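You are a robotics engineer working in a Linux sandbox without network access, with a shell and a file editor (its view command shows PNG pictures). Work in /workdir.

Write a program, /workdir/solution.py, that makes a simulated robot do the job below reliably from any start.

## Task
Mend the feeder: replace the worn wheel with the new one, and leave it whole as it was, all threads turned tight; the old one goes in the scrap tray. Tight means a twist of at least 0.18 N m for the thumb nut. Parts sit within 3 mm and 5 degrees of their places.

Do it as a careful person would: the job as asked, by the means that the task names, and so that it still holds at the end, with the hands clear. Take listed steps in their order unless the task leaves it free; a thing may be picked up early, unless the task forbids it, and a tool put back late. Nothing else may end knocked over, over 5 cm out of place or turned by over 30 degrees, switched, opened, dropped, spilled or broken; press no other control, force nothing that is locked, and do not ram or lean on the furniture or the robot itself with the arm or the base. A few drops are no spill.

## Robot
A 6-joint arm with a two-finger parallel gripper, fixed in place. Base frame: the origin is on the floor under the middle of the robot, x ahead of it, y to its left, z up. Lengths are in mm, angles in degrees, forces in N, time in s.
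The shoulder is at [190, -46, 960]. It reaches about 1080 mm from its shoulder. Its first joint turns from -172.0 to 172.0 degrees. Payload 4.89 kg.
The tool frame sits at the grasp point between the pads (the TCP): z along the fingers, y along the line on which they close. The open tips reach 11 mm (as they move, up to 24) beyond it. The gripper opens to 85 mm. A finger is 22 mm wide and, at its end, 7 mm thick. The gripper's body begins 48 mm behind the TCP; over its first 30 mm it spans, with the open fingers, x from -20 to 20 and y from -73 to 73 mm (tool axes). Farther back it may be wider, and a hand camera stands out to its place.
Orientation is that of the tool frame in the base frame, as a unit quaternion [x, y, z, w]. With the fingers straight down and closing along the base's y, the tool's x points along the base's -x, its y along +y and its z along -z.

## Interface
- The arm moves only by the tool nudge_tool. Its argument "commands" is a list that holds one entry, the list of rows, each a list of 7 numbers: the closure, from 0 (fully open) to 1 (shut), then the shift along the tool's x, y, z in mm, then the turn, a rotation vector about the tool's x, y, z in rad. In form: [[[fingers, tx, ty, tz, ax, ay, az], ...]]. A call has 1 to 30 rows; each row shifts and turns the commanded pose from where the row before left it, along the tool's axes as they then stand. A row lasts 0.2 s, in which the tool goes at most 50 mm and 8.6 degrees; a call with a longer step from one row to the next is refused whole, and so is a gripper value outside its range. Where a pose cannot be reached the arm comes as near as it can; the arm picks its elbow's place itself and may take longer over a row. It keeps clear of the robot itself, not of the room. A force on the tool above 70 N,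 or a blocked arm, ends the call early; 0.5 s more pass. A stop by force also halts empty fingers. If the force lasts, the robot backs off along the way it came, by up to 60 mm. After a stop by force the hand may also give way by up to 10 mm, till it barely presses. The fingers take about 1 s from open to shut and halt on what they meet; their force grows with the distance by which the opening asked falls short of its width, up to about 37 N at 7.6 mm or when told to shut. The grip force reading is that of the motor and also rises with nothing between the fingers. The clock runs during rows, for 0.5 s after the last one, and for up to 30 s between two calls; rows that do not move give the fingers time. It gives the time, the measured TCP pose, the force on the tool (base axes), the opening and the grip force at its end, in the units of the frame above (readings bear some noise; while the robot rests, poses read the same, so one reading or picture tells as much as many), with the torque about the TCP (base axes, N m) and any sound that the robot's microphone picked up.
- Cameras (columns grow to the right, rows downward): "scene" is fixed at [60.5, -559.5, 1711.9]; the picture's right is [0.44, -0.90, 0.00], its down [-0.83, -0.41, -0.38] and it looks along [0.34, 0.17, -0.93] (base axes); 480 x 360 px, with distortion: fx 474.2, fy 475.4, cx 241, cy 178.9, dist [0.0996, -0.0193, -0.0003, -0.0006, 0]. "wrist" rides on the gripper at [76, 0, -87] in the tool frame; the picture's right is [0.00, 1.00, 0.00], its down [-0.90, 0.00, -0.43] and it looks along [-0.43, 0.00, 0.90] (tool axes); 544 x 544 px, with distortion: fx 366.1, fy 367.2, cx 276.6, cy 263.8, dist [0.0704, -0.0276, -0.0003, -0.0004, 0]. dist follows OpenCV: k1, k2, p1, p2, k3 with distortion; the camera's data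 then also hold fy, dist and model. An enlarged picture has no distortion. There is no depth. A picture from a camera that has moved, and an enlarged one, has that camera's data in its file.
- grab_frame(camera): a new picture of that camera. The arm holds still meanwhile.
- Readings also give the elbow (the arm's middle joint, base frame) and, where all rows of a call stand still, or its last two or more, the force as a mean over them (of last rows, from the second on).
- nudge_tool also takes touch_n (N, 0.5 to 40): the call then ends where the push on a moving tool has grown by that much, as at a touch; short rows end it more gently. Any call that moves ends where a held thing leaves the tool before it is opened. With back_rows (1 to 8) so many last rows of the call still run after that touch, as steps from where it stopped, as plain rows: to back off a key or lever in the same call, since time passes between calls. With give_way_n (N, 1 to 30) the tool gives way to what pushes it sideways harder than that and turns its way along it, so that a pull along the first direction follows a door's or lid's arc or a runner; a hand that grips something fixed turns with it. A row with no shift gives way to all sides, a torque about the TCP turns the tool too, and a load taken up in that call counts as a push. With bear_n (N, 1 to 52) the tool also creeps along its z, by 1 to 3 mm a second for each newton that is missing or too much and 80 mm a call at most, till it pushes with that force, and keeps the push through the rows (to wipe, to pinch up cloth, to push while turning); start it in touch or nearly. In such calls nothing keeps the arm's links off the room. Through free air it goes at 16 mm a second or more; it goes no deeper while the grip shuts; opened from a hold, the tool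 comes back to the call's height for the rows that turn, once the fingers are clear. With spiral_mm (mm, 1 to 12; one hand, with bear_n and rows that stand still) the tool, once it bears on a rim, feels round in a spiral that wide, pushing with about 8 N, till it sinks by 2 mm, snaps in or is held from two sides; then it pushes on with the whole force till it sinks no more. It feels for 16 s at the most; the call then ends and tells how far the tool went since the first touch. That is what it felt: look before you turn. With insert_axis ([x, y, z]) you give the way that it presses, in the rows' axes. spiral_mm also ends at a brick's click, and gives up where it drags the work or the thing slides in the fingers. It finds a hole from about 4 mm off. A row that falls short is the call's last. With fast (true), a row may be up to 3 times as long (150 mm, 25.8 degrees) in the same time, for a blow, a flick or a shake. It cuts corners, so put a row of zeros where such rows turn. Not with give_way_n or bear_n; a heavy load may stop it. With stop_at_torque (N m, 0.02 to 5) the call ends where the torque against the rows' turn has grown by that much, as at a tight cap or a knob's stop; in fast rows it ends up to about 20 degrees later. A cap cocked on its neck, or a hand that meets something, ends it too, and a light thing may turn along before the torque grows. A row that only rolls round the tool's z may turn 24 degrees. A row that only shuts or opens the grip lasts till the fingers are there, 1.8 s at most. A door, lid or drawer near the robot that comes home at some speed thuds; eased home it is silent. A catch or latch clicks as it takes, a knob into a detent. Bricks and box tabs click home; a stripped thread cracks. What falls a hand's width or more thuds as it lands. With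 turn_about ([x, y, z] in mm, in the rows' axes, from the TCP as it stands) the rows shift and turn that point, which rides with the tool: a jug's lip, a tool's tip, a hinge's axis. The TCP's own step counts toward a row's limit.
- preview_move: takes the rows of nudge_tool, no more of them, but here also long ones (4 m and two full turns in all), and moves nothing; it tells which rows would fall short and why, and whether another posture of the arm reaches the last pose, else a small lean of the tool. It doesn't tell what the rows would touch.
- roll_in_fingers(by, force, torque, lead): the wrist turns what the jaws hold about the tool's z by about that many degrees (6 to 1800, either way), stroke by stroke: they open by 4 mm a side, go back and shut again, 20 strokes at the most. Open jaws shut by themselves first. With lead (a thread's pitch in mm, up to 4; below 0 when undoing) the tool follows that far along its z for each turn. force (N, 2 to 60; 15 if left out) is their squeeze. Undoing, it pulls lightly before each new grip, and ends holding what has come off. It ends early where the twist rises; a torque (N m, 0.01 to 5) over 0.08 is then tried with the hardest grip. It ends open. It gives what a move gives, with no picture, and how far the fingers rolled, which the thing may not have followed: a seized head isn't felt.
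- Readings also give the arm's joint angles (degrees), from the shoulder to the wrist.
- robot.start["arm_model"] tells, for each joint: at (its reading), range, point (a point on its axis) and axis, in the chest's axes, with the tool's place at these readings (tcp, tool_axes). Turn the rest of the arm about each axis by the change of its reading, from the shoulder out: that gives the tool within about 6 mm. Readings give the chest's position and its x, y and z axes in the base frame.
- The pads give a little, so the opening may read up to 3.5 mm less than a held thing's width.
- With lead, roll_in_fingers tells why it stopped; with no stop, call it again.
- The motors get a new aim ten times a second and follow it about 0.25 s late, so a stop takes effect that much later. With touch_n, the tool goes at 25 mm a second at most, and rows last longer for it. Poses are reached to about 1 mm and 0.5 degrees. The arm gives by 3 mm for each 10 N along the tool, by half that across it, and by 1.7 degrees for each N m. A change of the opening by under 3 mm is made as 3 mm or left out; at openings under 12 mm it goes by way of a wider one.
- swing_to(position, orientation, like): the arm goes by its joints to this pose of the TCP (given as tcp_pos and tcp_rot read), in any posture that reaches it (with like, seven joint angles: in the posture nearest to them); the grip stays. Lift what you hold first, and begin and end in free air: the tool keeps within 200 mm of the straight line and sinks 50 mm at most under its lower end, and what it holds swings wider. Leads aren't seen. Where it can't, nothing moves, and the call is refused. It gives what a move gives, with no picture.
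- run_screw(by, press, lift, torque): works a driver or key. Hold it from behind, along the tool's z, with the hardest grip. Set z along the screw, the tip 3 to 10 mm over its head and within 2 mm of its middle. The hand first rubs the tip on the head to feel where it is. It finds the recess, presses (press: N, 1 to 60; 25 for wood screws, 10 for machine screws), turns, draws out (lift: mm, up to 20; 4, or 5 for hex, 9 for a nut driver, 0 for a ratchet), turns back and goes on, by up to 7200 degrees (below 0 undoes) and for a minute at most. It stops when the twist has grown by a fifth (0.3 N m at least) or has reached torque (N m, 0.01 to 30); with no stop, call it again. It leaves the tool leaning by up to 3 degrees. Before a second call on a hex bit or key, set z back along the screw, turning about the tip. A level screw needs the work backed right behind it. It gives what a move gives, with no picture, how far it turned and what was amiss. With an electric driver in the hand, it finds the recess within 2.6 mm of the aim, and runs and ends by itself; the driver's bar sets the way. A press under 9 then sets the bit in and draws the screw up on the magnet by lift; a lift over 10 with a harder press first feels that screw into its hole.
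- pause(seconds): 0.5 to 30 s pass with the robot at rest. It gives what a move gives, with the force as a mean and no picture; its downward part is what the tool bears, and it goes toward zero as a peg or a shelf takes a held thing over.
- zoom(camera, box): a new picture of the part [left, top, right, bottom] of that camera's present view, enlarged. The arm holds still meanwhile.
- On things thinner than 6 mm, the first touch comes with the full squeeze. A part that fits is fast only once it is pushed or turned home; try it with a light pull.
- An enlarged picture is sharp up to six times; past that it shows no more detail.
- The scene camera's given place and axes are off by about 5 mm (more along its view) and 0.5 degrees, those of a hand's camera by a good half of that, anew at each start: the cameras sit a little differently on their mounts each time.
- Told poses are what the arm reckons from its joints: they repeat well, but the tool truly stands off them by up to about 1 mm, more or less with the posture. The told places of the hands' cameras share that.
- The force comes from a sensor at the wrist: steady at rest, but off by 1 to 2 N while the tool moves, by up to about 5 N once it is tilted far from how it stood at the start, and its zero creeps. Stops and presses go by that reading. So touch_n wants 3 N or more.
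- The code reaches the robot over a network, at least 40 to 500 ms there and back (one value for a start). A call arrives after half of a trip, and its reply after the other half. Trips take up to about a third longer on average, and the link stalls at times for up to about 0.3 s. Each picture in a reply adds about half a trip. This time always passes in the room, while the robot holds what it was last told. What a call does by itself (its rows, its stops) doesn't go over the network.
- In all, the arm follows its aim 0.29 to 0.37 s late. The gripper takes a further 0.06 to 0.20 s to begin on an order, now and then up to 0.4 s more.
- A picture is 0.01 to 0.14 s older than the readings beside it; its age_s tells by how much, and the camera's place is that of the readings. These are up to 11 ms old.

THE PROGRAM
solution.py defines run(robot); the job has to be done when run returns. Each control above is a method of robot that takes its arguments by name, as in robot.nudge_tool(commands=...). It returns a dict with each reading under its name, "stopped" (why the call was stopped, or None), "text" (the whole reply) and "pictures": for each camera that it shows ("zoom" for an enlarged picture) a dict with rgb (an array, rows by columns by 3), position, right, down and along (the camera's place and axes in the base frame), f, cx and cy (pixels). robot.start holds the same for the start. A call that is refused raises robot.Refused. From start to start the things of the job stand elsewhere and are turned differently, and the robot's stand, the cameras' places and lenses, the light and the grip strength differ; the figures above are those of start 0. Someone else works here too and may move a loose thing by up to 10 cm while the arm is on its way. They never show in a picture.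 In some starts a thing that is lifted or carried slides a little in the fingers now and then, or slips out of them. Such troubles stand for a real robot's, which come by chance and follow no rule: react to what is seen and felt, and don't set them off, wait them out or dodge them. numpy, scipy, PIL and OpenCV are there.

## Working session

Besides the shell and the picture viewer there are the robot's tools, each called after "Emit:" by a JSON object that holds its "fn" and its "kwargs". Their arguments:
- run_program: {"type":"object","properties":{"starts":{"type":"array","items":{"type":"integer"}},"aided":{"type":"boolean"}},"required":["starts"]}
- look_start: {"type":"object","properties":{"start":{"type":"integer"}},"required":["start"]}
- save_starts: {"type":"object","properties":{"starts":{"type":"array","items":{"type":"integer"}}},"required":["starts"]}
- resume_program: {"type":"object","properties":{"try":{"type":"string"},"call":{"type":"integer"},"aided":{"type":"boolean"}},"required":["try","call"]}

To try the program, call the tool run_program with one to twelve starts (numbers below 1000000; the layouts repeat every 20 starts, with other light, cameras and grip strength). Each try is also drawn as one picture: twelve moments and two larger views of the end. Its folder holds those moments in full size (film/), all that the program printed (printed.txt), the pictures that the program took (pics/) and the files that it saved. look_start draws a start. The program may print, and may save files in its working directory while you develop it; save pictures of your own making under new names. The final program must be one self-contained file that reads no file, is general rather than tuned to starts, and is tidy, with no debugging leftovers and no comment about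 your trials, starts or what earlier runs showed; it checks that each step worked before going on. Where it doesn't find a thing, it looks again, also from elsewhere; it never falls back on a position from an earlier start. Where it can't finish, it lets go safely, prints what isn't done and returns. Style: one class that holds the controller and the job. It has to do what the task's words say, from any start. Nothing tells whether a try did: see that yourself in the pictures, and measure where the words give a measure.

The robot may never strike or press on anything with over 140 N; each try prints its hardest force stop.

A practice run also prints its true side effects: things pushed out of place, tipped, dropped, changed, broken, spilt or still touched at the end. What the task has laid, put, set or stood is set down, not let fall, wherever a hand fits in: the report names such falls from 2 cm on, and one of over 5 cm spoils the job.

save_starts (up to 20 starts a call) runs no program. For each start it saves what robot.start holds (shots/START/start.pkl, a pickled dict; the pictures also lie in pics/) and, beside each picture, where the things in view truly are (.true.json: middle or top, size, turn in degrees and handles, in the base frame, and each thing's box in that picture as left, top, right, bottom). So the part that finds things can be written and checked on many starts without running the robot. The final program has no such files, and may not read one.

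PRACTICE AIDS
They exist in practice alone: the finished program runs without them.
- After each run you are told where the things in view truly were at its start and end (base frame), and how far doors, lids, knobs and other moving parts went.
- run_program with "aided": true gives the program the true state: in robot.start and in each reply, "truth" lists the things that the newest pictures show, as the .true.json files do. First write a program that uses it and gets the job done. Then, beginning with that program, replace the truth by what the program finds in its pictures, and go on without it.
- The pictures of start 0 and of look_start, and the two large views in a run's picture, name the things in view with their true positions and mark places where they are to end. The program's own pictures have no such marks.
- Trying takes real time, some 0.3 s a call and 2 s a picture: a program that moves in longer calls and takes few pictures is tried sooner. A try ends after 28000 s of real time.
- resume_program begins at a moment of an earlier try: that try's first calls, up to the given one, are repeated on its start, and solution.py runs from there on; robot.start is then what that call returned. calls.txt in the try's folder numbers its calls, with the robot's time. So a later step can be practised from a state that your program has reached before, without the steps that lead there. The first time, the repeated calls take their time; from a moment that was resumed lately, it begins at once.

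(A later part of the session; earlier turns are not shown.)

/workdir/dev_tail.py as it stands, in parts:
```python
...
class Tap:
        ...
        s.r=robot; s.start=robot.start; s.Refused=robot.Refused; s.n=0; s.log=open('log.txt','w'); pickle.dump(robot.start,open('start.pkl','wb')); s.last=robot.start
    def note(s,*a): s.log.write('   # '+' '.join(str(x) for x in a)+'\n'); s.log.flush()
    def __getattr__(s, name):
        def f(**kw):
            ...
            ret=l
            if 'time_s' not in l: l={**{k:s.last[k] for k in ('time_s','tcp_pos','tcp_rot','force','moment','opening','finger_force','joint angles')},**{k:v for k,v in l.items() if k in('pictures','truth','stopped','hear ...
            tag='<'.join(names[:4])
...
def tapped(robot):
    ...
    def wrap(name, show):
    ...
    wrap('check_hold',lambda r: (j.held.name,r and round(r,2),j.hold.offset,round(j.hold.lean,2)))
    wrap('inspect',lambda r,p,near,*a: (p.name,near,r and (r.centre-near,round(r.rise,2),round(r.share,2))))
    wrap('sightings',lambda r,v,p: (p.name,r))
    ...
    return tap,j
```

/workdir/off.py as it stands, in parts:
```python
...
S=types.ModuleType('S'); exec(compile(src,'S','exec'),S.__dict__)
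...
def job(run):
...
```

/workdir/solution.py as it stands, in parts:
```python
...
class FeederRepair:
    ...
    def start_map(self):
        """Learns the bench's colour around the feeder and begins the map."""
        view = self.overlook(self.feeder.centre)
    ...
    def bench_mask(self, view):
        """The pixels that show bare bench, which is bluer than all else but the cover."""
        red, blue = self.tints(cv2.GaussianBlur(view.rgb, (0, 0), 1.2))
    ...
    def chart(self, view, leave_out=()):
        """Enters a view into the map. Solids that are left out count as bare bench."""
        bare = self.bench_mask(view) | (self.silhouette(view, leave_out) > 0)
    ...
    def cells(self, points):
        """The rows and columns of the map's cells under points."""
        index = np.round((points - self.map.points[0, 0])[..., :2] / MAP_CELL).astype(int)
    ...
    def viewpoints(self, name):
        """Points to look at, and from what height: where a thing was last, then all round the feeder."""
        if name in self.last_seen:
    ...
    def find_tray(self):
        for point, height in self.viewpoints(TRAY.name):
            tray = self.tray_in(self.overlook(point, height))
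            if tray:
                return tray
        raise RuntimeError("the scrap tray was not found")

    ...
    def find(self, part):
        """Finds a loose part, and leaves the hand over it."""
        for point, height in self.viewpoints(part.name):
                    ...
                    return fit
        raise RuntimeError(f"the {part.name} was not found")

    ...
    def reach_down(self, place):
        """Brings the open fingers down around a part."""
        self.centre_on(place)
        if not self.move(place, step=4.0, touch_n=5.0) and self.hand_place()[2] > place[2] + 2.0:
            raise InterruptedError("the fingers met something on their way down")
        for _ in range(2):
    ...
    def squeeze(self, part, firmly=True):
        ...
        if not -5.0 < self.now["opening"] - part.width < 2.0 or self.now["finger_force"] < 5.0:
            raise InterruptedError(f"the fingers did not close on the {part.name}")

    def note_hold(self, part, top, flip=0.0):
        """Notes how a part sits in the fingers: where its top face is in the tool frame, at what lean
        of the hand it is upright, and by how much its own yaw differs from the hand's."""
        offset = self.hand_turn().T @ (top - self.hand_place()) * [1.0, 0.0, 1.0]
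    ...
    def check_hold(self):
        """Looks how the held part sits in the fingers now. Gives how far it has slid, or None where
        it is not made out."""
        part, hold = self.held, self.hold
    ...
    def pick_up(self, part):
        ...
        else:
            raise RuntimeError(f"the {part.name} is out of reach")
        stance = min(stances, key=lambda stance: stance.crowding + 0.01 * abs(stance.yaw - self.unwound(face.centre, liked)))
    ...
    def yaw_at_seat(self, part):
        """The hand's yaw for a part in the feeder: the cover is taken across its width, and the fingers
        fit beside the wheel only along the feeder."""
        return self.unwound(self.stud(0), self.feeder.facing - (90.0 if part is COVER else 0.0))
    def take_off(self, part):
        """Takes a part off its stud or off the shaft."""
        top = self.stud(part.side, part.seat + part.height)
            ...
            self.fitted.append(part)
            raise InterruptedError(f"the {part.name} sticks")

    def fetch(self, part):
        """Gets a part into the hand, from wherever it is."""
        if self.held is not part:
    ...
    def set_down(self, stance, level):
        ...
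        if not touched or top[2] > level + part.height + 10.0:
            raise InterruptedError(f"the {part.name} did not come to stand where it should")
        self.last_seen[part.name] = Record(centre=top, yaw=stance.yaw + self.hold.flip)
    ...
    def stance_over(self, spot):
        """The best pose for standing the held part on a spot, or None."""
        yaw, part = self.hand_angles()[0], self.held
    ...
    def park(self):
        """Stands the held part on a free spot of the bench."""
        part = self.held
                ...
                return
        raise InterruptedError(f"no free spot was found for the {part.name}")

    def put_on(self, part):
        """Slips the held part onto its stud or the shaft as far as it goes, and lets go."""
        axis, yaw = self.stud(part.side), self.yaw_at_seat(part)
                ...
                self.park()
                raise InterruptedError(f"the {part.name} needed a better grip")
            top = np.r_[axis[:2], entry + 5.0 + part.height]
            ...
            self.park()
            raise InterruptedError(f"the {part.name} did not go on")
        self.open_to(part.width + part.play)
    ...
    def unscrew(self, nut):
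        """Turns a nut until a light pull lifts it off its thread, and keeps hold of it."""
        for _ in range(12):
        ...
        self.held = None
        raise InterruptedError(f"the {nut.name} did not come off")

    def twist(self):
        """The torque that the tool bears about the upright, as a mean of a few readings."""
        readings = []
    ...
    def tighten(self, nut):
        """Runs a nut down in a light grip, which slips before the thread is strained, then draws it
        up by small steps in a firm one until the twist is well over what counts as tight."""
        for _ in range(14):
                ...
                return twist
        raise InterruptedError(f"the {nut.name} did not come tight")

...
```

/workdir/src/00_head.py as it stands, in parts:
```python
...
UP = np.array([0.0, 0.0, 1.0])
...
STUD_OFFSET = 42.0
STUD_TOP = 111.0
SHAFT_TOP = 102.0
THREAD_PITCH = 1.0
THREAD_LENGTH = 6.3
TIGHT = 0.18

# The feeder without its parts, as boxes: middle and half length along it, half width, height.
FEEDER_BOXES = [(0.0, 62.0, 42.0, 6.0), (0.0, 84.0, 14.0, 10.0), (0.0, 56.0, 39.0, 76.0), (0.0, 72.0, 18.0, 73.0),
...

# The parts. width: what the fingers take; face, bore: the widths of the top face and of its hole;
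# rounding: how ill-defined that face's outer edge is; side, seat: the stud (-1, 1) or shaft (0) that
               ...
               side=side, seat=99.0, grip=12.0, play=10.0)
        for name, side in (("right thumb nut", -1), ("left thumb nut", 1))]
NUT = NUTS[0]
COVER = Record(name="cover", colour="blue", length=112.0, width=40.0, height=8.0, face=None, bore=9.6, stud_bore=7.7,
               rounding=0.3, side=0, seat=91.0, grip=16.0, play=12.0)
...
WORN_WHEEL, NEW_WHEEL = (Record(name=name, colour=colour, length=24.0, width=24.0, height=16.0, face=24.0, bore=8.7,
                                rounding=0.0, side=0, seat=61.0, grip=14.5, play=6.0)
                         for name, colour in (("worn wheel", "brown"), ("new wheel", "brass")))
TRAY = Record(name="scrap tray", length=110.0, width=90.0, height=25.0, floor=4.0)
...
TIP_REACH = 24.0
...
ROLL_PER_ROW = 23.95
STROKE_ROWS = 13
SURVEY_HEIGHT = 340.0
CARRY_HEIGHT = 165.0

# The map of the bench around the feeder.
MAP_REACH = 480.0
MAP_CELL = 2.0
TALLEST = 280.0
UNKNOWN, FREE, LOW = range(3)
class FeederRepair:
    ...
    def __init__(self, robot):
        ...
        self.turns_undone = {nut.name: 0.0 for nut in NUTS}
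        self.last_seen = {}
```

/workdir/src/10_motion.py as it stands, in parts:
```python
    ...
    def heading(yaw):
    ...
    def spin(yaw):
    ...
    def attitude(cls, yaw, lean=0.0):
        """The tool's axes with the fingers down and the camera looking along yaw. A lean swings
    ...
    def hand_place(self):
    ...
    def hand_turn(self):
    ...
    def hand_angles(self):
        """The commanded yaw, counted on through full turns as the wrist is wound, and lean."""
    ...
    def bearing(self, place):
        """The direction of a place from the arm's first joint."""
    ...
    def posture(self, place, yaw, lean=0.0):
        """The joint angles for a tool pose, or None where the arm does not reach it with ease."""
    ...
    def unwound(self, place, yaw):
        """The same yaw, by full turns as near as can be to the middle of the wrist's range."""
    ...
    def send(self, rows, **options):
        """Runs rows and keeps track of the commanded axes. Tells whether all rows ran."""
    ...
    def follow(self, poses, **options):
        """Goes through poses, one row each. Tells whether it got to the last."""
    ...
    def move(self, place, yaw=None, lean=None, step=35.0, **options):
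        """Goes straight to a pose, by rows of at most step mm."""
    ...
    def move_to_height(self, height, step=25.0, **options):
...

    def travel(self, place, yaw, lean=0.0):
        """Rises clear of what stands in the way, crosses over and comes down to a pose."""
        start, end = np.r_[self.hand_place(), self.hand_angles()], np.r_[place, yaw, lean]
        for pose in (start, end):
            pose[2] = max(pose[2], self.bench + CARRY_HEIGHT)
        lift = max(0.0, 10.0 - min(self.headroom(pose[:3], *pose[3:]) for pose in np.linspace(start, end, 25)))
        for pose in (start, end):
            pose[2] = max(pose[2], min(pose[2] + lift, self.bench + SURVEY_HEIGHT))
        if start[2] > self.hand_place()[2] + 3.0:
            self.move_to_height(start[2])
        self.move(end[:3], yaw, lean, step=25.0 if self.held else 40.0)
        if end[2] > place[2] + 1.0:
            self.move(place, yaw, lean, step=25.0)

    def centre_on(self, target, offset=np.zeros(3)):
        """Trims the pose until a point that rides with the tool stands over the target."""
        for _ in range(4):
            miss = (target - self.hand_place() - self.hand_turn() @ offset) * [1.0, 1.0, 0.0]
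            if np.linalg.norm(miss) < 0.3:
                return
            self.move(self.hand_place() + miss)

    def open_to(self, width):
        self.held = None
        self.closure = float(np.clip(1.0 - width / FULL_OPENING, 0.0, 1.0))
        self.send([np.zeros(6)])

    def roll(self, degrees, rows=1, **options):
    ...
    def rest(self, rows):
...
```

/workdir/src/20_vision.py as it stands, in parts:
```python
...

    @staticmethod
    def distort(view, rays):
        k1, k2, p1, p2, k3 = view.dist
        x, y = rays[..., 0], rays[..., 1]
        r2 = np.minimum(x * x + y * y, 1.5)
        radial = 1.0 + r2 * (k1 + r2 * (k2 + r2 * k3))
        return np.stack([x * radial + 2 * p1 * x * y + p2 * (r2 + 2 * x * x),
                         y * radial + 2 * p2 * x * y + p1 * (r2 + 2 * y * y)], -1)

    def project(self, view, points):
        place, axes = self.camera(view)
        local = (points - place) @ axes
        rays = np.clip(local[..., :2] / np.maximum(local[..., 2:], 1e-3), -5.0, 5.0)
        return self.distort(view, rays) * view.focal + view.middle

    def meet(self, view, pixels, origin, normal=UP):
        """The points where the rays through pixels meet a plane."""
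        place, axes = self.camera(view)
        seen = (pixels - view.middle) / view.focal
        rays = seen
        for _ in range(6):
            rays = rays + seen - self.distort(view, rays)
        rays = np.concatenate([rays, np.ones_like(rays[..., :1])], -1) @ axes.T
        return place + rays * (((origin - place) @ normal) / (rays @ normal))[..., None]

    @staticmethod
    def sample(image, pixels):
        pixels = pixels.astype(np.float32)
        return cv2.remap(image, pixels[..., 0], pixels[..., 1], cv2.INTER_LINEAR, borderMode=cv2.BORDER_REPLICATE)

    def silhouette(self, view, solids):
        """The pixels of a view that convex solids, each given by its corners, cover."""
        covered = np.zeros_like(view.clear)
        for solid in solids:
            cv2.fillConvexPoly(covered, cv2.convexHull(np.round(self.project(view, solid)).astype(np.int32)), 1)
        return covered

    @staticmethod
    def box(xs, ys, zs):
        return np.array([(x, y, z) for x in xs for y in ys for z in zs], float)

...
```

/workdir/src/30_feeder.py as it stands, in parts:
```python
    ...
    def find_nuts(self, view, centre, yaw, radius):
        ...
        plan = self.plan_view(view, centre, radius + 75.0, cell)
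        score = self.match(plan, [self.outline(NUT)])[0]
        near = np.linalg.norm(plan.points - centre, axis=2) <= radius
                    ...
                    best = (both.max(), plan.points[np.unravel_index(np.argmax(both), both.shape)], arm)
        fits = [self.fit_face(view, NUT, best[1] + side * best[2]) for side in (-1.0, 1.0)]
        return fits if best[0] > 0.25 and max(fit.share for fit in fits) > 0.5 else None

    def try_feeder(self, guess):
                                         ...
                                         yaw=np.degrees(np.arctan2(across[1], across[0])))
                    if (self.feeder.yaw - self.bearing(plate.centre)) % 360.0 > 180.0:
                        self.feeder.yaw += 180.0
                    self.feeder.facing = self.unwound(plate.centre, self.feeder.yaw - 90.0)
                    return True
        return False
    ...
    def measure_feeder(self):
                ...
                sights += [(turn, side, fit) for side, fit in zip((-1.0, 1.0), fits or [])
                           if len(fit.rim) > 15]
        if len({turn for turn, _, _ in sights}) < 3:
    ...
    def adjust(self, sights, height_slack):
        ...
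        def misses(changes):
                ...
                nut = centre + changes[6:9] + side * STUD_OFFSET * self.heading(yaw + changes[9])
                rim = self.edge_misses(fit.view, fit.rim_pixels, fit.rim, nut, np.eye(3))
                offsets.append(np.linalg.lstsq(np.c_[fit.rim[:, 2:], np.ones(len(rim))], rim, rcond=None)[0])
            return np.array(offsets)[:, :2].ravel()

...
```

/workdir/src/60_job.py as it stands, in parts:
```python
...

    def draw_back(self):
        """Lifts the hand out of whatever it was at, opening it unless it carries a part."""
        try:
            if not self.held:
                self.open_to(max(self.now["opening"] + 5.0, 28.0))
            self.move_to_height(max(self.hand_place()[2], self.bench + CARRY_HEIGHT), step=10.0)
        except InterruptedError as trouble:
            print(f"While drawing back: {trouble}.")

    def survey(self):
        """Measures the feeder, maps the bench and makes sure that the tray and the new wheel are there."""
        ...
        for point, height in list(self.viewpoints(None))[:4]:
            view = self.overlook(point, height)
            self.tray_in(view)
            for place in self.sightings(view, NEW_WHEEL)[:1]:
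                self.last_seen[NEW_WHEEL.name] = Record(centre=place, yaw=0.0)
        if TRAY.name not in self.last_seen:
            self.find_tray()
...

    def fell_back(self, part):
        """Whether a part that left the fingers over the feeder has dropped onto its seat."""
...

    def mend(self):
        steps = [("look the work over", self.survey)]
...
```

View /workdir/m.png

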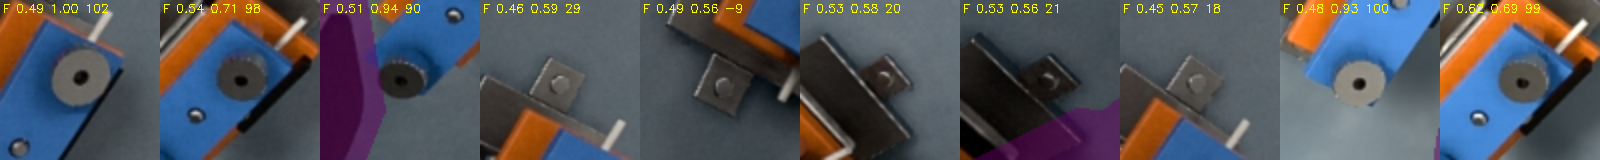

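```bash
cd /workdir; python3 - <<'E'
p='src/00_head.py'; s=open(p).read()
old=s[s.index("# The feeder without"):s.index("# The parts.")]
new='''# The feeder without its parts, as boxes: the span along it, the span from front to back, the height.
BASE_PLATE = ((-61.0, 61.0), (-41.0, 41.0), 4.0)
DECK = ((-56.0, 56.0), (-27.0, 39.0), 61.0)
FEEDER_BOXES = [BASE_PLATE, DECK, ((-83.0, 83.0), (-13.0, 13.0), 9.0), ((-71.0, 71.0), (9.0, 19.0), 73.0),
                ((-56.0, 56.0), (12.0, 39.0), 78.0), ((-5.0, 5.0), (-5.0, 5.0), SHAFT_TOP),
                ((-48.0, -36.0), (-6.0, 6.0), STUD_TOP), ((36.0, 48.0), (-6.0, 6.0), STUD_TOP)]

'''
s=s.replace(old,new)
s=s.replace("CARRY_HEIGHT = 165.0\n","CLEAR_HEIGHT = 165.0\nCLOSE_HEIGHT = 190.0\nRIGHTING_LEAN = -54.0\n")
s=s.replace("        self.last_seen = {}\n","        self.last_seen = {}\n        self.failed_stances = []\n")
open(p,'w').write(s)

p='src/10_motion.py'; s=open(p).read()
old=s[s.index("    def travel"):s.index("    def centre_on")]
new='''    def travel(self, place, yaw, lean=0.0):
        """Goes to a pose, over whatever stands in the way. A part is carried as low as the way allows,
        so that it does not fall far if it slips."""
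        start, end = np.r_[self.hand_place(), self.hand_angles()], np.r_[place, yaw, lean]
        span = max(np.linalg.norm((end - start)[:2]), 2.0 * np.linalg.norm((end - start)[3:]))
        path = np.linspace(start, end, int(span / 6.0) + 2)
        along = np.linspace(0.0, span, len(path))
        lowest = np.array([pose[2] + 8.0 - self.headroom(pose[:3], *pose[3:], margin=9.0, floor=14.0) for pose in path])
        lowest = np.minimum(lowest, self.bench + SURVEY_HEIGHT)
        if not self.held:
            lowest = np.maximum(lowest, np.maximum(path[:, 2], self.bench + CLEAR_HEIGHT))
        lowest[[0, -1]] = np.maximum(lowest, path[:, 2])[[0, -1]]
        path[:, 2] = np.max(lowest - 2.0 * np.abs(along[:, None] - along), 1)
        step = 16.0 if self.held else 40.0
        if path[0, 2] > start[2] + 2.0:
            self.move_to_height(path[0, 2], step=0.7 * step)
        legs = np.diff(path, axis=0)
        rows = np.cumsum(np.r_[0.0, np.maximum(np.linalg.norm(legs[:, :3], axis=1) / step,
                                               np.linalg.norm(legs[:, 3:], axis=1) / 7.0)])
        stops = np.linspace(0.0, rows[-1], int(rows[-1]) + 2)[1:]
        poses = np.transpose([np.interp(stops, rows, column) for column in path.T])
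        self.follow([(pose[:3], self.attitude(*pose[3:])) for pose in poses])
        if path[-1, 2] > end[2] + 1.0:
            self.move(place, yaw, lean, step=0.7 * step)

'''
s=s.replace(old,new)
open(p,'w').write(s)

p='src/20_vision.py'; s=open(p).read()
old=s[s.index("    @staticmethod\n    def outline"):s.index("    @staticmethod\n    def match")]
new='''    @staticmethod
    def outline(part):
        """The edges of a part's top face: points in its plane, their outward normals, the group of
        edges that each belongs to (0 for the rims of holes) and how ill-defined the edge is there."""
        def circle(along, width, outward):
            angles = np.linspace(0.0, 2.0 * np.pi, int(width * 4), endpoint=False)
            normals = np.c_[np.cos(angles), np.sin(angles)]
            return np.c_[normals * width / 2.0 + [along, 0.0], normals * outward]

        holes, edges = [circle(0.0, part.bore, -1.0)], []
        if part is COVER:
            half_length, half_width = (np.array([part.length, part.width]) - part.rounding) / 2.0
            for side in (-1.0, 1.0):
                holes.append(circle(side * STUD_OFFSET, part.stud_bore, -1.0))
                edges.append([(x * half_length, side * half_width, 0.0, side) for x in np.linspace(-0.95, 0.95, 50)])
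                edges.append([(side * half_length, y * half_width, side, 0.0) for y in np.linspace(-0.85, 0.85, 24)])
        else:
            edges.append(circle(0.0, part.face, 1.0))
        both = np.vstack(holes + edges)
        outer = np.arange(len(both)) >= len(np.vstack(holes))
        return Record(points=both[:, :2], normals=both[:, 2:], group=outer.astype(int), rounding=part.rounding * outer)

    def lying_outline(self, view, part, centre, yaw):
        """The outline that a ring on its side, its axis along yaw, has in a view; drawn in the level
        plane through its centre."""
        angles = np.linspace(0.0, 2.0 * np.pi, 40, endpoint=False)
        rims = np.vstack([np.c_[np.full(40, end * part.height), part.width * np.c_[np.cos(angles), np.sin(angles)]]
                          for end in (-1.0, 1.0)]) / 2.0
        ray = self.spin(yaw).T @ (view.place - centre)
        flat = ((rims * ray[2] - rims[:, 2:] * ray) / (ray[2] - rims[:, 2:]))[:, :2]
        hull = cv2.convexHull(flat.astype(np.float32))[:, 0]
        hull = np.vstack([hull, hull[0]])
        way = np.cumsum(np.r_[0.0, np.linalg.norm(np.diff(hull, axis=0), axis=1)])
        points = np.transpose([np.interp(np.linspace(0.0, way[-1], 120, endpoint=False), way, column) for column in hull.T])
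        normals = (np.roll(points, -1, 0) - np.roll(points, 1, 0))[:, ::-1] * [1.0, -1.0]
        normals /= np.linalg.norm(normals, axis=1, keepdims=True)
        side = 1 + np.round(np.arctan2(normals[:, 1], normals[:, 0]) / (np.pi / 2.0)).astype(int) % 4
        return Record(points=points, normals=normals, group=side, rounding=np.full(120, 0.1 + 1.5 * part.rounding))

'''
s=s.replace(old,new)
old=s[s.index("    @staticmethod\n    def match"):]
new='''    def match(self, plan, outlines):
        """For each outline, given with its yaw, and each cell of a plan view: how well the edges around
        the cell run along that outline (-1 to 1)."""
        light = cv2.GaussianBlur(np.sqrt(plan.rgb + 4.0), (0, 0), 0.9)
        dy, dx = np.gradient(light, axis=(0, 1))
        weight = (plan.seen / ((dx * dx + dy * dy).sum(2) + 0.01)).astype(np.float32)
        fields = [weight * field.sum(2) for field in (dx * dx - dy * dy, 2.0 * dx * dy)]
        scores = np.zeros((len(outlines), *weight.shape), np.float32)
        for score, (outline, yaw) in zip(scores, outlines):
            turn = self.spin(yaw)[:2, :2]
            columns, rows = np.round(turn @ outline.points.T / plan.cell).astype(int)
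            reach = max(np.abs(columns).max(), np.abs(rows).max())
            x, y = turn @ outline.normals.T
            for field, wanted in zip(fields, (x * x - y * y, 2.0 * x * y)):
                kernel = np.zeros((2 * reach + 1, 2 * reach + 1), np.float32)
                np.add.at(kernel, (rows + reach, columns + reach), wanted / len(wanted))
                score += cv2.filter2D(field, -1, kernel, borderType=cv2.BORDER_CONSTANT)
        return scores

    def likely_places(self, view, outlines, near, radius):
        """The places, within radius of a point and at its height, whose edges run most like one of
        the outlines; the best first."""
        size = np.linalg.norm(outlines[0][0].points, axis=1).max()
        cell = max(0.3, radius / 400.0, 0.8 * np.linalg.norm(near - view.place) / view.focal[0])
        plan = self.plan_view(view, near, radius + size + 2.0, cell)
        scores = self.match(plan, outlines)
        score = scores.max(0) * (np.linalg.norm(plan.points - near, axis=2) <= radius)
        peaks = np.argwhere((score == ndimage.maximum_filter(score, int(min(size, 12.0) / cell))) & (score > 0.25))
        return [(plan.points[row, column], *outlines[np.argmax(scores[:, row, column])])
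                for row, column in sorted(peaks, key=lambda peak: -score[tuple(peak)])]

    def edge_pixels(self, view, outline, centre, turn, reach):
        """The pixel of the sharpest colour step within reach of each point of an outline, and
        whether there is a clear step at all."""
        steps = np.linspace(-1.6 * reach, 1.6 * reach, 49)
        pixel_size = np.linalg.norm(centre - view.place) / view.focal[0]

        def pixels_at(shifts):
            flat = outline.points[:, None] + shifts[..., None] * outline.normals[:, None]
            return self.project(view, centre + flat @ turn[:, :2].T)

        blur = max(0.6 * pixel_size, 0.08) / (steps[1] - steps[0])
        profile = self.sample(cv2.GaussianBlur(view.rgb, (0, 0), 0.7), pixels_at(steps[None, :]))
        slope = np.linalg.norm(ndimage.gaussian_filter1d(profile, blur, 1, order=1, mode="nearest"), axis=2) * blur
        best = np.argmax(slope * (np.abs(steps) <= reach) * (1.0 - 0.4 * (steps / reach) ** 2), 1)
        each = np.arange(len(best))
        for _ in range(3):
            best = np.clip(best - 1 + np.argmax([slope[each, best + k] for k in (-1, 0, 1)], 0), 2, len(steps) - 3)
        before, peak, after = (slope[each, best + k] for k in (-1, 0, 1))
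        fraction = 0.5 * (after - before) / np.maximum(2.0 * peak - before - after, 1e-6)
        found = pixels_at((steps[best] + np.clip(fraction, -0.5, 0.5) * (steps[1] - steps[0]))[:, None])[:, 0]
        return found, self.in_picture(view, found) & (peak > 0.8) & (peak >= np.maximum(before, after))

    def edge_misses(self, view, pixels, outline, centre, turn):
        """How far the edges found at pixels lie outside an outline."""
        flat = (self.meet(view, pixels, centre, turn[:, 2]) - centre) @ turn[:, :2]
        return ((flat - outline.points) * outline.normals).sum(1)

    def fit_outline(self, view, outline, pose, slack):
        """Fits an outline to a view. pose gives its centre and axes for a set of changes, which are
        expected to be about as large as slack. The fit's share tells how much of the outline was
        found, and its least share how much of the worst group of edges."""
        changes, slack = np.zeros(len(slack)), np.array(slack)
        pixel_size = np.linalg.norm(pose(changes)[0] - view.place) / view.focal[0]
        for reach in (2.0, 1.2, 0.7, 0.6):
            pixels, clear = self.edge_pixels(view, outline, *pose(changes),
                                             max(reach + outline.rounding.max(), 2.0 * pixel_size))
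            blur = np.hypot(max(0.25 * pixel_size, 0.12 * reach), outline.rounding)

            def misses(trial):
                return self.edge_misses(view, pixels, outline, *pose(trial)) * clear / blur

            changes = least_squares(lambda trial: np.r_[misses(trial), trial / slack], changes,
                                    loss="cauchy", x_scale=slack, max_nfev=15).x
        found = clear & (np.abs(misses(changes)) < 2.5)
        centre, turn = pose(changes)
        return Record(centre=centre, turn=turn, yaw=np.degrees(np.arctan2(turn[1, 0], turn[0, 0])), changes=changes,
                      view=view, outline=outline, pixels=pixels, found=found, share=found.mean(),
                      least_share=min(found[outline.group == group].mean() for group in np.unique(outline.group)))

    def fit_face(self, view, start, outline, yaw, depth_slack=4.0, tilt_slack=0.01):
        """Fits an outline that lies about level; its height follows from its size in the picture."""
        ray = start - self.camera(view)[0]

        def pose(changes):
            tilt = Rotation.from_rotvec(np.r_[changes[4:], 0.0], degrees=True).as_matrix()
            return start + np.r_[changes[:2], 0.0] + changes[2] * ray / ray[2], tilt @ self.spin(yaw + changes[3])

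        return self.fit_outline(view, outline, pose, [3.0, 3.0, depth_slack, 4.0, tilt_slack, tilt_slack])

'''
s=s.replace(old,new)
open(p,'w').write(s)

p='src/30_feeder.py'; s=open(p).read()
s=s.replace("self.match(plan, [self.outline(NUT)])[0]","self.match(plan, [(self.outline(NUT), 0.0)])[0]")
s=s.replace("self.fit_face(view, NUT, best[1] + side * best[2])","self.fit_face(view, best[1] + side * best[2], self.outline(NUT), 0.0)")
s=s.replace("max(fit.share for fit in fits) > 0.5","min(fit.share for fit in fits) > 0.45")
s=s.replace("if len(fit.rim) > 15]","if fit.found[fit.outline.group == 0].mean() > 0.6]")
s=s.replace("""                rim = self.edge_misses(fit.view, fit.rim_pixels, fit.rim, nut, np.eye(3))
                offsets.append(np.linalg.lstsq(np.c_[fit.rim[:, 2:], np.ones(len(rim))], rim, rcond=None)[0])
""","""                rim = fit.found & (fit.outline.group == 0)
                outside = self.edge_misses(fit.view, fit.pixels, fit.outline, nut, fit.turn)[rim]
                offsets.append(np.linalg.lstsq(np.c_[fit.outline.normals[rim], np.ones(rim.sum())], outside, rcond=None)[0])
""")
s=s.replace("CARRY_HEIGHT","CLEAR_HEIGHT")
s=s.replace("""                    if (self.feeder.yaw - self.bearing(plate.centre)) % 360.0 > 180.0:
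                        self.feeder.yaw += 180.0
                    self.feeder.facing = self.unwound(plate.centre, self.feeder.yaw - 90.0)
""","""                    if (self.feeder.yaw - self.bearing(plate.centre)) % 360.0 < 180.0:
                        self.feeder.yaw += 180.0
                    self.feeder.facing = self.unwound(plate.centre, self.feeder.yaw + 90.0)
""")
open(p,'w').write(s)
s=open('src/00_head.py').read().replace('(("right thumb nut", -1), ("left thumb nut", 1))','(("left thumb nut", -1), ("right thumb nut", 1))'); open('src/00_head.py','w').write(s)
E
cat > src/40_bench.py <<'E'
    # ------------------------------------------------------------------ the bench

    @staticmethod
    def seat_box(part):
        middle = part.side * STUD_OFFSET
        return ((middle - part.length / 2.0, middle + part.length / 2.0), (-part.width / 2.0, part.width / 2.0),
                part.seat + part.height)

    def feeder_boxes(self):
        return FEEDER_BOXES + [self.seat_box(part) for part in self.fitted]

    def over_box(self, points, box, margin=0.0):
        """Whether points lie over one of the feeder's boxes."""
        local = ((points - self.stud(0)) @ self.spin(self.feeder.yaw))[..., :2]
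        lows, highs = np.transpose(box[:2])
        return np.all((local >= lows - margin) & (local <= highs + margin), -1)

    def feeder_solids(self, margin):
        wider = np.array([-margin, margin])
        return [self.stud(0) + self.box(along + wider, across + wider, (0.0, height + margin)) @ self.spin(self.feeder.yaw).T
                for along, across, height in self.feeder_boxes()]

    def start_map(self):
        """Learns the bench's colour around the feeder and begins the map."""
        view = self.overlook(self.feeder.centre)
        plan = self.plan_view(view, self.stud(0), MAP_REACH, MAP_CELL)
        distance = np.linalg.norm(plan.points - self.stud(0), axis=2)
        red, blue = self.tints(cv2.blur(plan.rgb, (3, 3))[plan.seen & (distance > 90.0) & (distance < 160.0)])
        bluer = blue - red > np.percentile(blue - red, 30)
        self.bench_tints = np.median(red[bluer]), np.median(blue[bluer])
        self.map = Record(points=plan.points, ground=np.full(distance.shape, UNKNOWN), heights=None)
        self.chart(view)

    def bench_mask(self, view):
        """The pixels that show bare bench, which is bluer than all else but the cover."""
        red, blue = self.tints(cv2.GaussianBlur(view.rgb, (0, 0), 1.2))
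        return ((blue - red > self.bench_tints[1] - self.bench_tints[0] - 0.14)
                & ~ndimage.binary_dilation(self.colour_mask(view.rgb, "blue"), iterations=2))

    def chart(self, view, leave_out=()):
        """Enters a view into the map. Solids that are left out count as bare bench."""
        bare = self.bench_mask(view) | (self.silhouette(view, leave_out) > 0)
        low = self.colour_mask(view.rgb, "red") | self.colour_mask(view.rgb, "blue")
        hidden = self.silhouette(view, self.feeder_solids(3.0)) | (1 - view.clear)
        pixels = self.project(view, self.map.points)
        seen = self.in_picture(view, pixels) & (self.sample(hidden, pixels) == 0)
        seen &= np.linalg.norm(self.map.points - view.place, axis=2) < 1.6 * (view.place[2] - self.bench)
        bare, low = (self.sample(mask.astype(np.float32), pixels) > 0.5 for mask in (bare, low))
        self.map.ground[seen] = np.where(bare, FREE, np.where(low, LOW, UNKNOWN))[seen]
        self.map.heights = None

    def heights(self):
        """How high things may stand over each cell of the map. A large unknown thing is taken to rise
        from its edge as steeply as the leaflet does."""
        if self.map.heights is None:
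            feeder = np.max([box[2] * self.over_box(self.map.points, box) for box in self.feeder_boxes()], 0)
            labels, _ = ndimage.label(self.map.ground != UNKNOWN)
            specks = (np.bincount(labels.ravel()) < 1500)[labels]
            unknown = ndimage.grey_opening(((self.map.ground == UNKNOWN) | specks) & (feeder == 0), 2)
            depth = ndimage.distance_transform_edt(unknown) * MAP_CELL
            others = np.clip(2.2 * depth + 10.0 * (depth > 18.0) - 30.0 * (depth <= 18.0), TRAY.height, TALLEST)
            self.map.heights = np.where(feeder > 0, feeder, others * (unknown | (self.map.ground == LOW)))
        return self.map.heights

    def cells(self, points):
        """The rows and columns of the map's cells under points."""
        index = np.round((points - self.map.points[0, 0])[..., :2] / MAP_CELL).astype(int)
        return tuple(np.moveaxis(np.clip(index, 0, len(self.map.points) - 1), -1, 0)[::-1])

    def headroom(self, place, yaw, lean=0.0, opening=None, margin=6.0, floor=0.0):
        """By how much the hand, its load and the wrist stay over what stands within margin of them."""
        if self.map is None:
            return np.inf

        def slab(length, width, z, x=0.0):
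            return self.box(x + np.linspace(-1.0, 1.0, int(length / 4.0) + 5) * (length + margin),
                            np.linspace(-1.0, 1.0, int(width / 4.0) + 5) * (width + margin), [z])

        opening = self.now["opening"] if opening is None else opening
        half, tip = opening / 2.0, self.tip_reach(opening)
        fingers = [(11.0, half, tip), (11.0, half + 7.0, tip), (11.0, half + 12.0, tip - 24.0),
                   (14.0, half + 21.0, tip - 35.0), (14.0, half + 31.0, tip - 44.0), (20.0, half + 8.0, tip - 42.0)]
        points = [self.box(np.linspace(-x - margin, x + margin, 7), (-y - margin, -y, y, y + margin), [z])
                  for x, y, z in fingers]
        points += [slab(14.0, 58.0, tip - 72.0), slab(20.0, 70.0, tip - 90.0), slab(36.0, 26.0, -66.0),
                   slab(22.0, 20.0, -76.0, x=78.0), slab(42.0, 42.0, -120.0), slab(45.0, 45.0, -180.0)]
        if self.held:
            points.append(self.hold.offset + slab(self.held.length / 2.0, self.held.width / 2.0, self.held.height))
        turn = self.attitude(yaw, lean)
        wrist = np.vstack([slab(55.0, 55.0, -62.0), slab(55.0, 120.0, -62.0, x=-100.0) - [0.0, 65.0, 0.0]])
        points = place + np.vstack([np.vstack(points) @ turn.T,
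                                    wrist @ self.spin(self.bearing(place)).T - 242.0 * turn[:, 2]])
        return np.min(points[:, 2] - self.bench - np.maximum(self.heights()[self.cells(points)], floor))

    def stances(self, point, offset, lean, yaws, opening, floor=0.0):
        """The poses in reach that bring a point of the tool frame to a place, with how crowded the
        hand is in each. The fingers may go down to floor."""
        found = []
        for yaw in yaws:
            yaw = self.unwound(point, yaw)
            place = point - self.attitude(yaw, lean) @ offset
            above = np.r_[place[:2], max(place[2], self.bench + CLEAR_HEIGHT)]
            if self.posture(place, yaw, lean) is not None and self.posture(above, yaw, lean) is not None:
                crowding = sum(weight * np.clip(-1.0 - self.headroom(place, yaw, lean, opening, margin), 0.0, 12.0)
                               for margin, weight in ((0.0, 4.0), (3.0, 1.0), (9.0, 0.3)))
                crowding += sum(50.0 for failed in self.failed_stances if np.linalg.norm(failed.place - place) < 5.0
                                and abs(failed.yaw - yaw) < 20.0 and failed.lean == lean)
                found.append(Record(place=place, yaw=yaw, lean=lean, crowding=crowding))
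        return found

    def free_spots(self, part):
        """Places on the bench with room for a part: near the feeder, and away from the bench's edges."""
        heights = self.heights()
        room = ndimage.distance_transform_edt(heights == 0) * MAP_CELL - part.length / 2.0
        inland = ndimage.distance_transform_edt(heights < 150.0) * MAP_CELL
        away = self.map.points - self.stud(0)
        stretch = np.linalg.norm(self.map.points[..., :2], axis=2) - np.linalg.norm(self.stud(0)[:2])
        score = (np.minimum(room, 36.0) + 0.15 * np.minimum(inland, 220.0) - 0.25 * np.linalg.norm(away, axis=2)
                 - 0.1 * np.maximum(stretch, 0.0) - 0.15 * np.maximum(-away @ self.heading(self.feeder.facing), 0.0))
        score, room, points = score[::5, ::5], room[::5, ::5], self.map.points[::5, ::5]
        return points[room > 15.0][np.argsort(-score[room > 15.0])]

    # ------------------------------------------------------------------ finding loose things

    def viewpoints(self, name):
        """Points to look at, and from what height: where a thing was last, then all round the feeder."""
        if name in self.last_seen:
            yield self.last_seen[name].centre, CLOSE_HEIGHT
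            yield self.last_seen[name].centre, SURVEY_HEIGHT
        for behind, aside in ((-110.0, 0.0), (-40.0, 170.0), (70.0, 0.0), (-40.0, -170.0),
                              (90.0, -130.0), (90.0, 130.0), (0.0, 330.0), (-180.0, 200.0), (-180.0, -200.0)):
            yield self.stud(0) + self.spin(self.feeder.facing) @ [behind, aside, 0.0], SURVEY_HEIGHT

    def tray_in(self, view):
        for patch in self.patches(view, self.colour_mask(view.rgb, "red"), self.bench + TRAY.height):
            if abs(patch.length - TRAY.length) < 10.0 and abs(patch.width - TRAY.width) < 10.0:
                self.last_seen[TRAY.name] = patch
                return patch
        return None

    def find_tray(self):
        for point, height in self.viewpoints(TRAY.name):
            tray = self.tray_in(self.overlook(point, height))
            if tray:
                return tray
        raise RuntimeError("the scrap tray was not found")

    def in_tray(self, place):
        tray = self.last_seen.get(TRAY.name)
        return tray is not None and np.all(np.abs((place - tray.centre) @ self.spin(tray.yaw))[:2]
                                           < [TRAY.length / 2.0 - 6.0, TRAY.width / 2.0 - 6.0])

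    def ledges(self):
        """The level faces of the feeder that a part may come to rest on, the highest first."""
        return ([self.seat_box(COVER)] if COVER in self.fitted else []) + [DECK, BASE_PLATE]

    def resting_place(self, view, point, height):
        """Where a thing seen in the direction of a point is, if it is at a height over what bears it."""
        pixel = self.project(view, point)
        for ledge in self.ledges():
            place = self.meet(view, pixel, (self.bench + ledge[2] + height) * UP)
            if self.over_box(place, ledge):
                return place
        place = self.meet(view, pixel, (self.bench + TRAY.floor + height) * UP)
        return place if self.in_tray(place) else self.meet(view, pixel, (self.bench + height) * UP)

    def colour_at(self, view, points):
        """The name of the colour that most of these points have in a view."""
        rgb = np.median(self.sample(view.rgb, self.project(view, points[None]))[0], 0)
        red, blue = np.array(self.tints(rgb)) - self.bench_tints
        if blue - red > 0.4:
            return "blue"
        if blue > -0.4 and red < 0.55:
            return "grey"
        return "brass" if red < 0.45 else "brown"

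    def faces_in(self, view, part, near, radius, least_share):
        """Fits of a part's top face in the directions within radius of a point, the best first."""
        outline = self.outline(part)
        if part is COVER:
            starts = [(plate.centre, outline, plate.yaw) for plate in self.blue_plates(view, near[2])
                      if np.linalg.norm(plate.centre - near) < radius + 10.0]
            starts = [start for centre, _, yaw in starts for start in self.likely_places(
                view, [(outline, yaw + turn) for turn in range(-4, 5)], centre, 10.0)[:1]] + starts
        else:
            starts = self.likely_places(view, [(outline, 0.0)], near, radius)[:8]
        fits = [self.fit_face(view, *start, tilt_slack=1.5) for start in starts]
        fits = [fit for fit in fits if fit.least_share > least_share and fit.turn[2, 2] > 0.85 and part.colour
                == self.colour_at(view, fit.centre + 0.75 * outline.points[outline.group > 0] @ fit.turn[:, :2].T)]
        return sorted(fits, key=lambda fit: -fit.share)

    def lying_in(self, view, part, near, radius):
        """Fits of a ring that lies on its side within radius of a point, the best first."""
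        outlines = [(self.lying_outline(view, part, near, yaw), yaw) for yaw in np.arange(0.0, 180.0, 6.0)]
        fits = [self.fit_face(view, centre, self.lying_outline(view, part, centre, yaw), yaw, depth_slack=0.01)
                for centre, _, yaw in self.likely_places(view, outlines, near, radius)[:4]]
        fits = [fit for fit in fits if fit.share > 0.6 and fit.least_share > 0.3 and part.colour
                == self.colour_at(view, fit.centre + 0.5 * fit.outline.points @ fit.turn[:, :2].T)]
        return sorted(fits, key=lambda fit: -fit.share)

    def is_another(self, part, place):
        """Whether a place is taken by a nut other than the part."""
        others = [self.stud(nut.side) if nut in self.fitted else self.last_seen[nut.name].centre
                  for nut in NUTS if nut is not part and (nut in self.fitted or nut.name in self.last_seen)]
        return any(np.linalg.norm((other - place)[:2]) < 8.0 for other in others)

    def inspect(self, part, near, radius, least_share=0.5):
        """Looks closely near a point for a part's top face, or else for the ring on its side."""
        view = self.look_closely(near, radius + 0.7 * part.length)
        for fit in self.faces_in(view, part, near, radius, least_share):
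            if -6.0 < fit.centre[2] - near[2] < 20.0 and not self.is_another(part, fit.centre):
                return Record(centre=fit.centre, turn=fit.turn, yaw=fit.yaw, lying=False, outline=fit.outline)
        if part is not COVER:
            for fit in self.lying_in(view, part, self.resting_place(view, near, part.width / 2.0), radius):
                return Record(centre=fit.centre, turn=fit.turn, yaw=fit.yaw, lying=True, outline=fit.outline)
        return None

    def specks(self, view):
        """The middles of the small things that a view shows on the bench and in the tray."""
        known = self.bench_mask(view) | self.colour_mask(view.rgb, "red") | self.colour_mask(view.rgb, "blue")
        things = (~known).astype(np.uint8)
        scale = view.focal[0] / (view.place[2] - self.bench)

        def wider_than(width):
            disc = cv2.getStructuringElement(cv2.MORPH_ELLIPSE, (int(width * scale) | 1,) * 2)
            return cv2.morphologyEx(things, cv2.MORPH_OPEN, disc)

        things &= 1 - (cv2.dilate(wider_than(44.0), np.ones((3, 3))) | self.silhouette(view, self.feeder_solids(3.0)))
        return [patch.centre for patch in self.patches(view, wider_than(6.0) > 0, self.bench + 10.0)
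                if 11.0 < patch.length < 60.0]

    def sightings(self, view, part):
        """Places in a view where a part's top may be: those that look like it, then other small things."""
        last = self.last_seen[part.name].centre if part.name in self.last_seen else self.stud(0)
        below = np.r_[view.tcp[:2], self.bench + part.height]
        likely = []
        for fit in self.faces_in(view, part, below, view.place[2] - self.bench, 0.4):
            place = self.resting_place(view, fit.centre, part.height)
            if abs(fit.centre[2] - place[2]) < 0.05 * np.linalg.norm(place - view.place):
                likely.append(place)
        taken = [seen.centre for name, seen in self.last_seen.items() if name not in (part.name, TRAY.name)]
        others = [] if part is COVER else [
            self.resting_place(view, speck, part.height) for speck in self.specks(view)
            if all(np.linalg.norm((speck - place)[:2]) > 14.0 for place in taken + likely)]
        return [place for places in (likely, others)
                for place in sorted(places, key=lambda place: np.linalg.norm((place - last)[:2]))
                if not self.is_another(part, place)
                and (self.heights()[self.cells(place)] < 60.0 or self.over_box(place, DECK))]

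    def sightings_on_feeder(self, part):
        """Places on the feeder where a part may have come to rest."""
        view = self.overlook(self.stud(0) + 60.0 * self.heading(self.feeder.facing), CLOSE_HEIGHT + 30.0)
        places = []
        for ledge in self.ledges():
            near = self.stud(0, ledge[2] + part.height)
            view = self.look_closely(near, 85.0)
            fits = self.faces_in(view, part, near, 75.0, 0.4)
            if part is not COVER:
                fits += self.lying_in(view, part, self.stud(0, ledge[2] + part.width / 2.0), 75.0)
            places += [self.resting_place(view, fit.centre, part.height) for fit in fits]
        return [place for place in places if not self.is_another(part, place)]

    def all_sightings(self, part):
        for count, (point, height) in enumerate(self.viewpoints(part.name)):
            yield from self.sightings(self.overlook(point, height), part)[:4]
            if count == 1:
                yield from self.sightings_on_feeder(part)[:4]

    def find(self, part):
        """Finds a loose part, and leaves the hand over it."""
        in_vain = []
        for place in self.all_sightings(part):
            if sum(np.linalg.norm((place - other)[:2]) < 10.0 for other in in_vain) >= 2:
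                continue
            view = self.overlook(place, max(CLOSE_HEIGHT, place[2] - self.bench + 110.0))
            found = self.inspect(part, place, 14.0)
            if found:
                if part is COVER and part.name in self.last_seen:
                    found.yaw += 180.0 * round((self.last_seen[part.name].yaw - found.yaw) / 180.0)
                self.last_seen[part.name] = found
                rim = (found.outline.points + 3.0 * found.outline.normals) @ found.turn[:, :2].T
                self.chart(view, [found.centre + np.vstack([rim, rim - (not found.lying) * part.height * UP])])
                return found
            in_vain.append(place)
        raise RuntimeError(f"the {part.name} was not found")

    def on_its_seat(self, part, rise=0.0):
        """Looks, from two sides if need be, whether a part sits in the feeder that far over its seat."""
        top = self.stud(part.side, part.seat + part.height + rise)
        for turn in (0.0, -40.0):
            self.travel(np.r_[top[:2], max(top[2] + 70.0, self.bench + CLEAR_HEIGHT)], self.feeder.facing + turn)
            view = self.look_closely(top, 6.0 + 0.7 * part.length)
            if any(np.linalg.norm(fit.centre - top) < 2.5 and fit.turn[2, 2] > np.cos(np.radians(4.0))
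                   for fit in self.faces_in(view, part, top, 6.0, 0.3)):
                return True
        return False

E
cat > src/50_handling.py <<'E'
    # ------------------------------------------------------------------ taking and putting

    def reach_down(self, place):
        """Brings the open fingers down around a part."""
        self.centre_on(place)
        if not self.move(place, step=4.0, touch_n=5.0) and self.hand_place()[2] > place[2] + 3.0:
            raise InterruptedError("the fingers met something on their way down")
        for _ in range(2):
            if np.linalg.norm(place - self.hand_place()) > 0.6 and not self.now["stopped"]:
                self.move(place, step=2.0, touch_n=5.0)

    def squeeze(self, part, firmly=True):
        self.open_to(0.0 if firmly else part.width - 3.5)
        if not -5.0 < self.now["opening"] - part.width < 2.0 or self.now["finger_force"] < 5.0:
            raise InterruptedError(f"the fingers did not close on the {part.name}")

    def note_hold(self, part, top, flip=0.0):
        """Notes how a part sits in the fingers: where its top face is in the tool frame, at what lean
        of the hand it is upright, and by how much its own yaw differs from the hand's."""
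        offset = self.hand_turn().T @ (top - self.hand_place()) * [1.0, 0.0, 1.0]
        self.held, self.hold = part, Record(offset=offset, lean=self.hand_angles()[1], flip=flip)

    def check_hold(self):
        """Looks how the held part sits in the fingers now. Gives how far it has slid, or None where
        it is not made out."""
        part, hold, outline = self.held, self.hold, self.outline(self.held)
        view = self.look_closely(self.hand_place() + self.hand_turn() @ (hold.offset + 3.0 * UP), 8.0 + 0.6 * part.length)
        top, best = view.tcp + view.tool @ hold.offset, None
        starts = self.likely_places(view, [(outline, self.hand_angles()[0])], top, 10.0)[:2]
        for start, tilt in [(top, 0.0)] + [(start[0], tilt) for tilt in (0.0, -12.0, 12.0) for start in starts]:
            def pose(changes):
                return start + view.tool @ changes[:3], view.tool @ self.attitude(0.0, hold.lean + tilt + changes[3]).T

            fit = self.fit_outline(view, outline, pose, [3.0, 0.7, 3.0, 8.0])
            if fit.share > (best.share + 0.05 if best else 0.55):
                best, lean = fit, hold.lean + tilt + fit.changes[3]
            if best and best.share > 0.8:
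                break
        if best is None:
            return None
        self.hold = Record(offset=view.tool.T @ (best.centre - view.tcp), lean=lean, flip=hold.flip)
        return np.linalg.norm(self.hold.offset - hold.offset) + 0.3 * abs(lean - hold.lean)

    def best_stance(self, part, found, opening):
        """The pose from which to take a loose part: upright and at its middle, where reach and room allow."""
        if found.lying or part is COVER:
            liked, yaws = found.yaw, found.yaw + np.array([0.0, 180.0])
        else:
            liked, yaws = self.feeder.facing, self.feeder.facing + np.arange(0.0, 360.0, 15.0)
        depth = 4.0 if found.lying else min(TIP_REACH - part.grip, part.height - 2.0)
        choices = []
        for lean, aside in [(0.0, 0.0)] + [(lean, aside) for aside in (0.0, -6.0, 6.0) for lean in (0.0, 10.0, 18.0, 26.0, -15.0)][1:]:
            dip = max(0.0, 11.0 * np.tan(np.radians(abs(lean))) + depth + 2.0 - (part.width / 2.0 if found.lying else part.height))
            offset = np.array([aside, 0.0, self.tip_reach(part.width) - depth + dip])
            for stance in self.stances(found.centre, offset, lean, yaws, opening):
                turn = abs(stance.yaw - self.unwound(found.centre, liked))
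                choices.append((stance.crowding + 0.01 * turn + 0.2 * abs(lean) + 6.0 * bool(lean or aside), stance))
            if choices and min(cost for cost, _ in choices) < 6.0:
                break
        if not choices:
            raise RuntimeError(f"the {part.name} is out of reach")
        return min(choices, key=lambda choice: choice[0])[1]

    def grasp(self, part, found):
        """Takes hold of a loose part that has just been found."""
        opening = part.width + 11.0
        stance = self.best_stance(part, found, opening)
        self.open_to(opening)
        self.travel(stance.place + 30.0 * UP, stance.yaw, stance.lean)
        near = self.inspect(part, found.centre, 8.0, 0.4)
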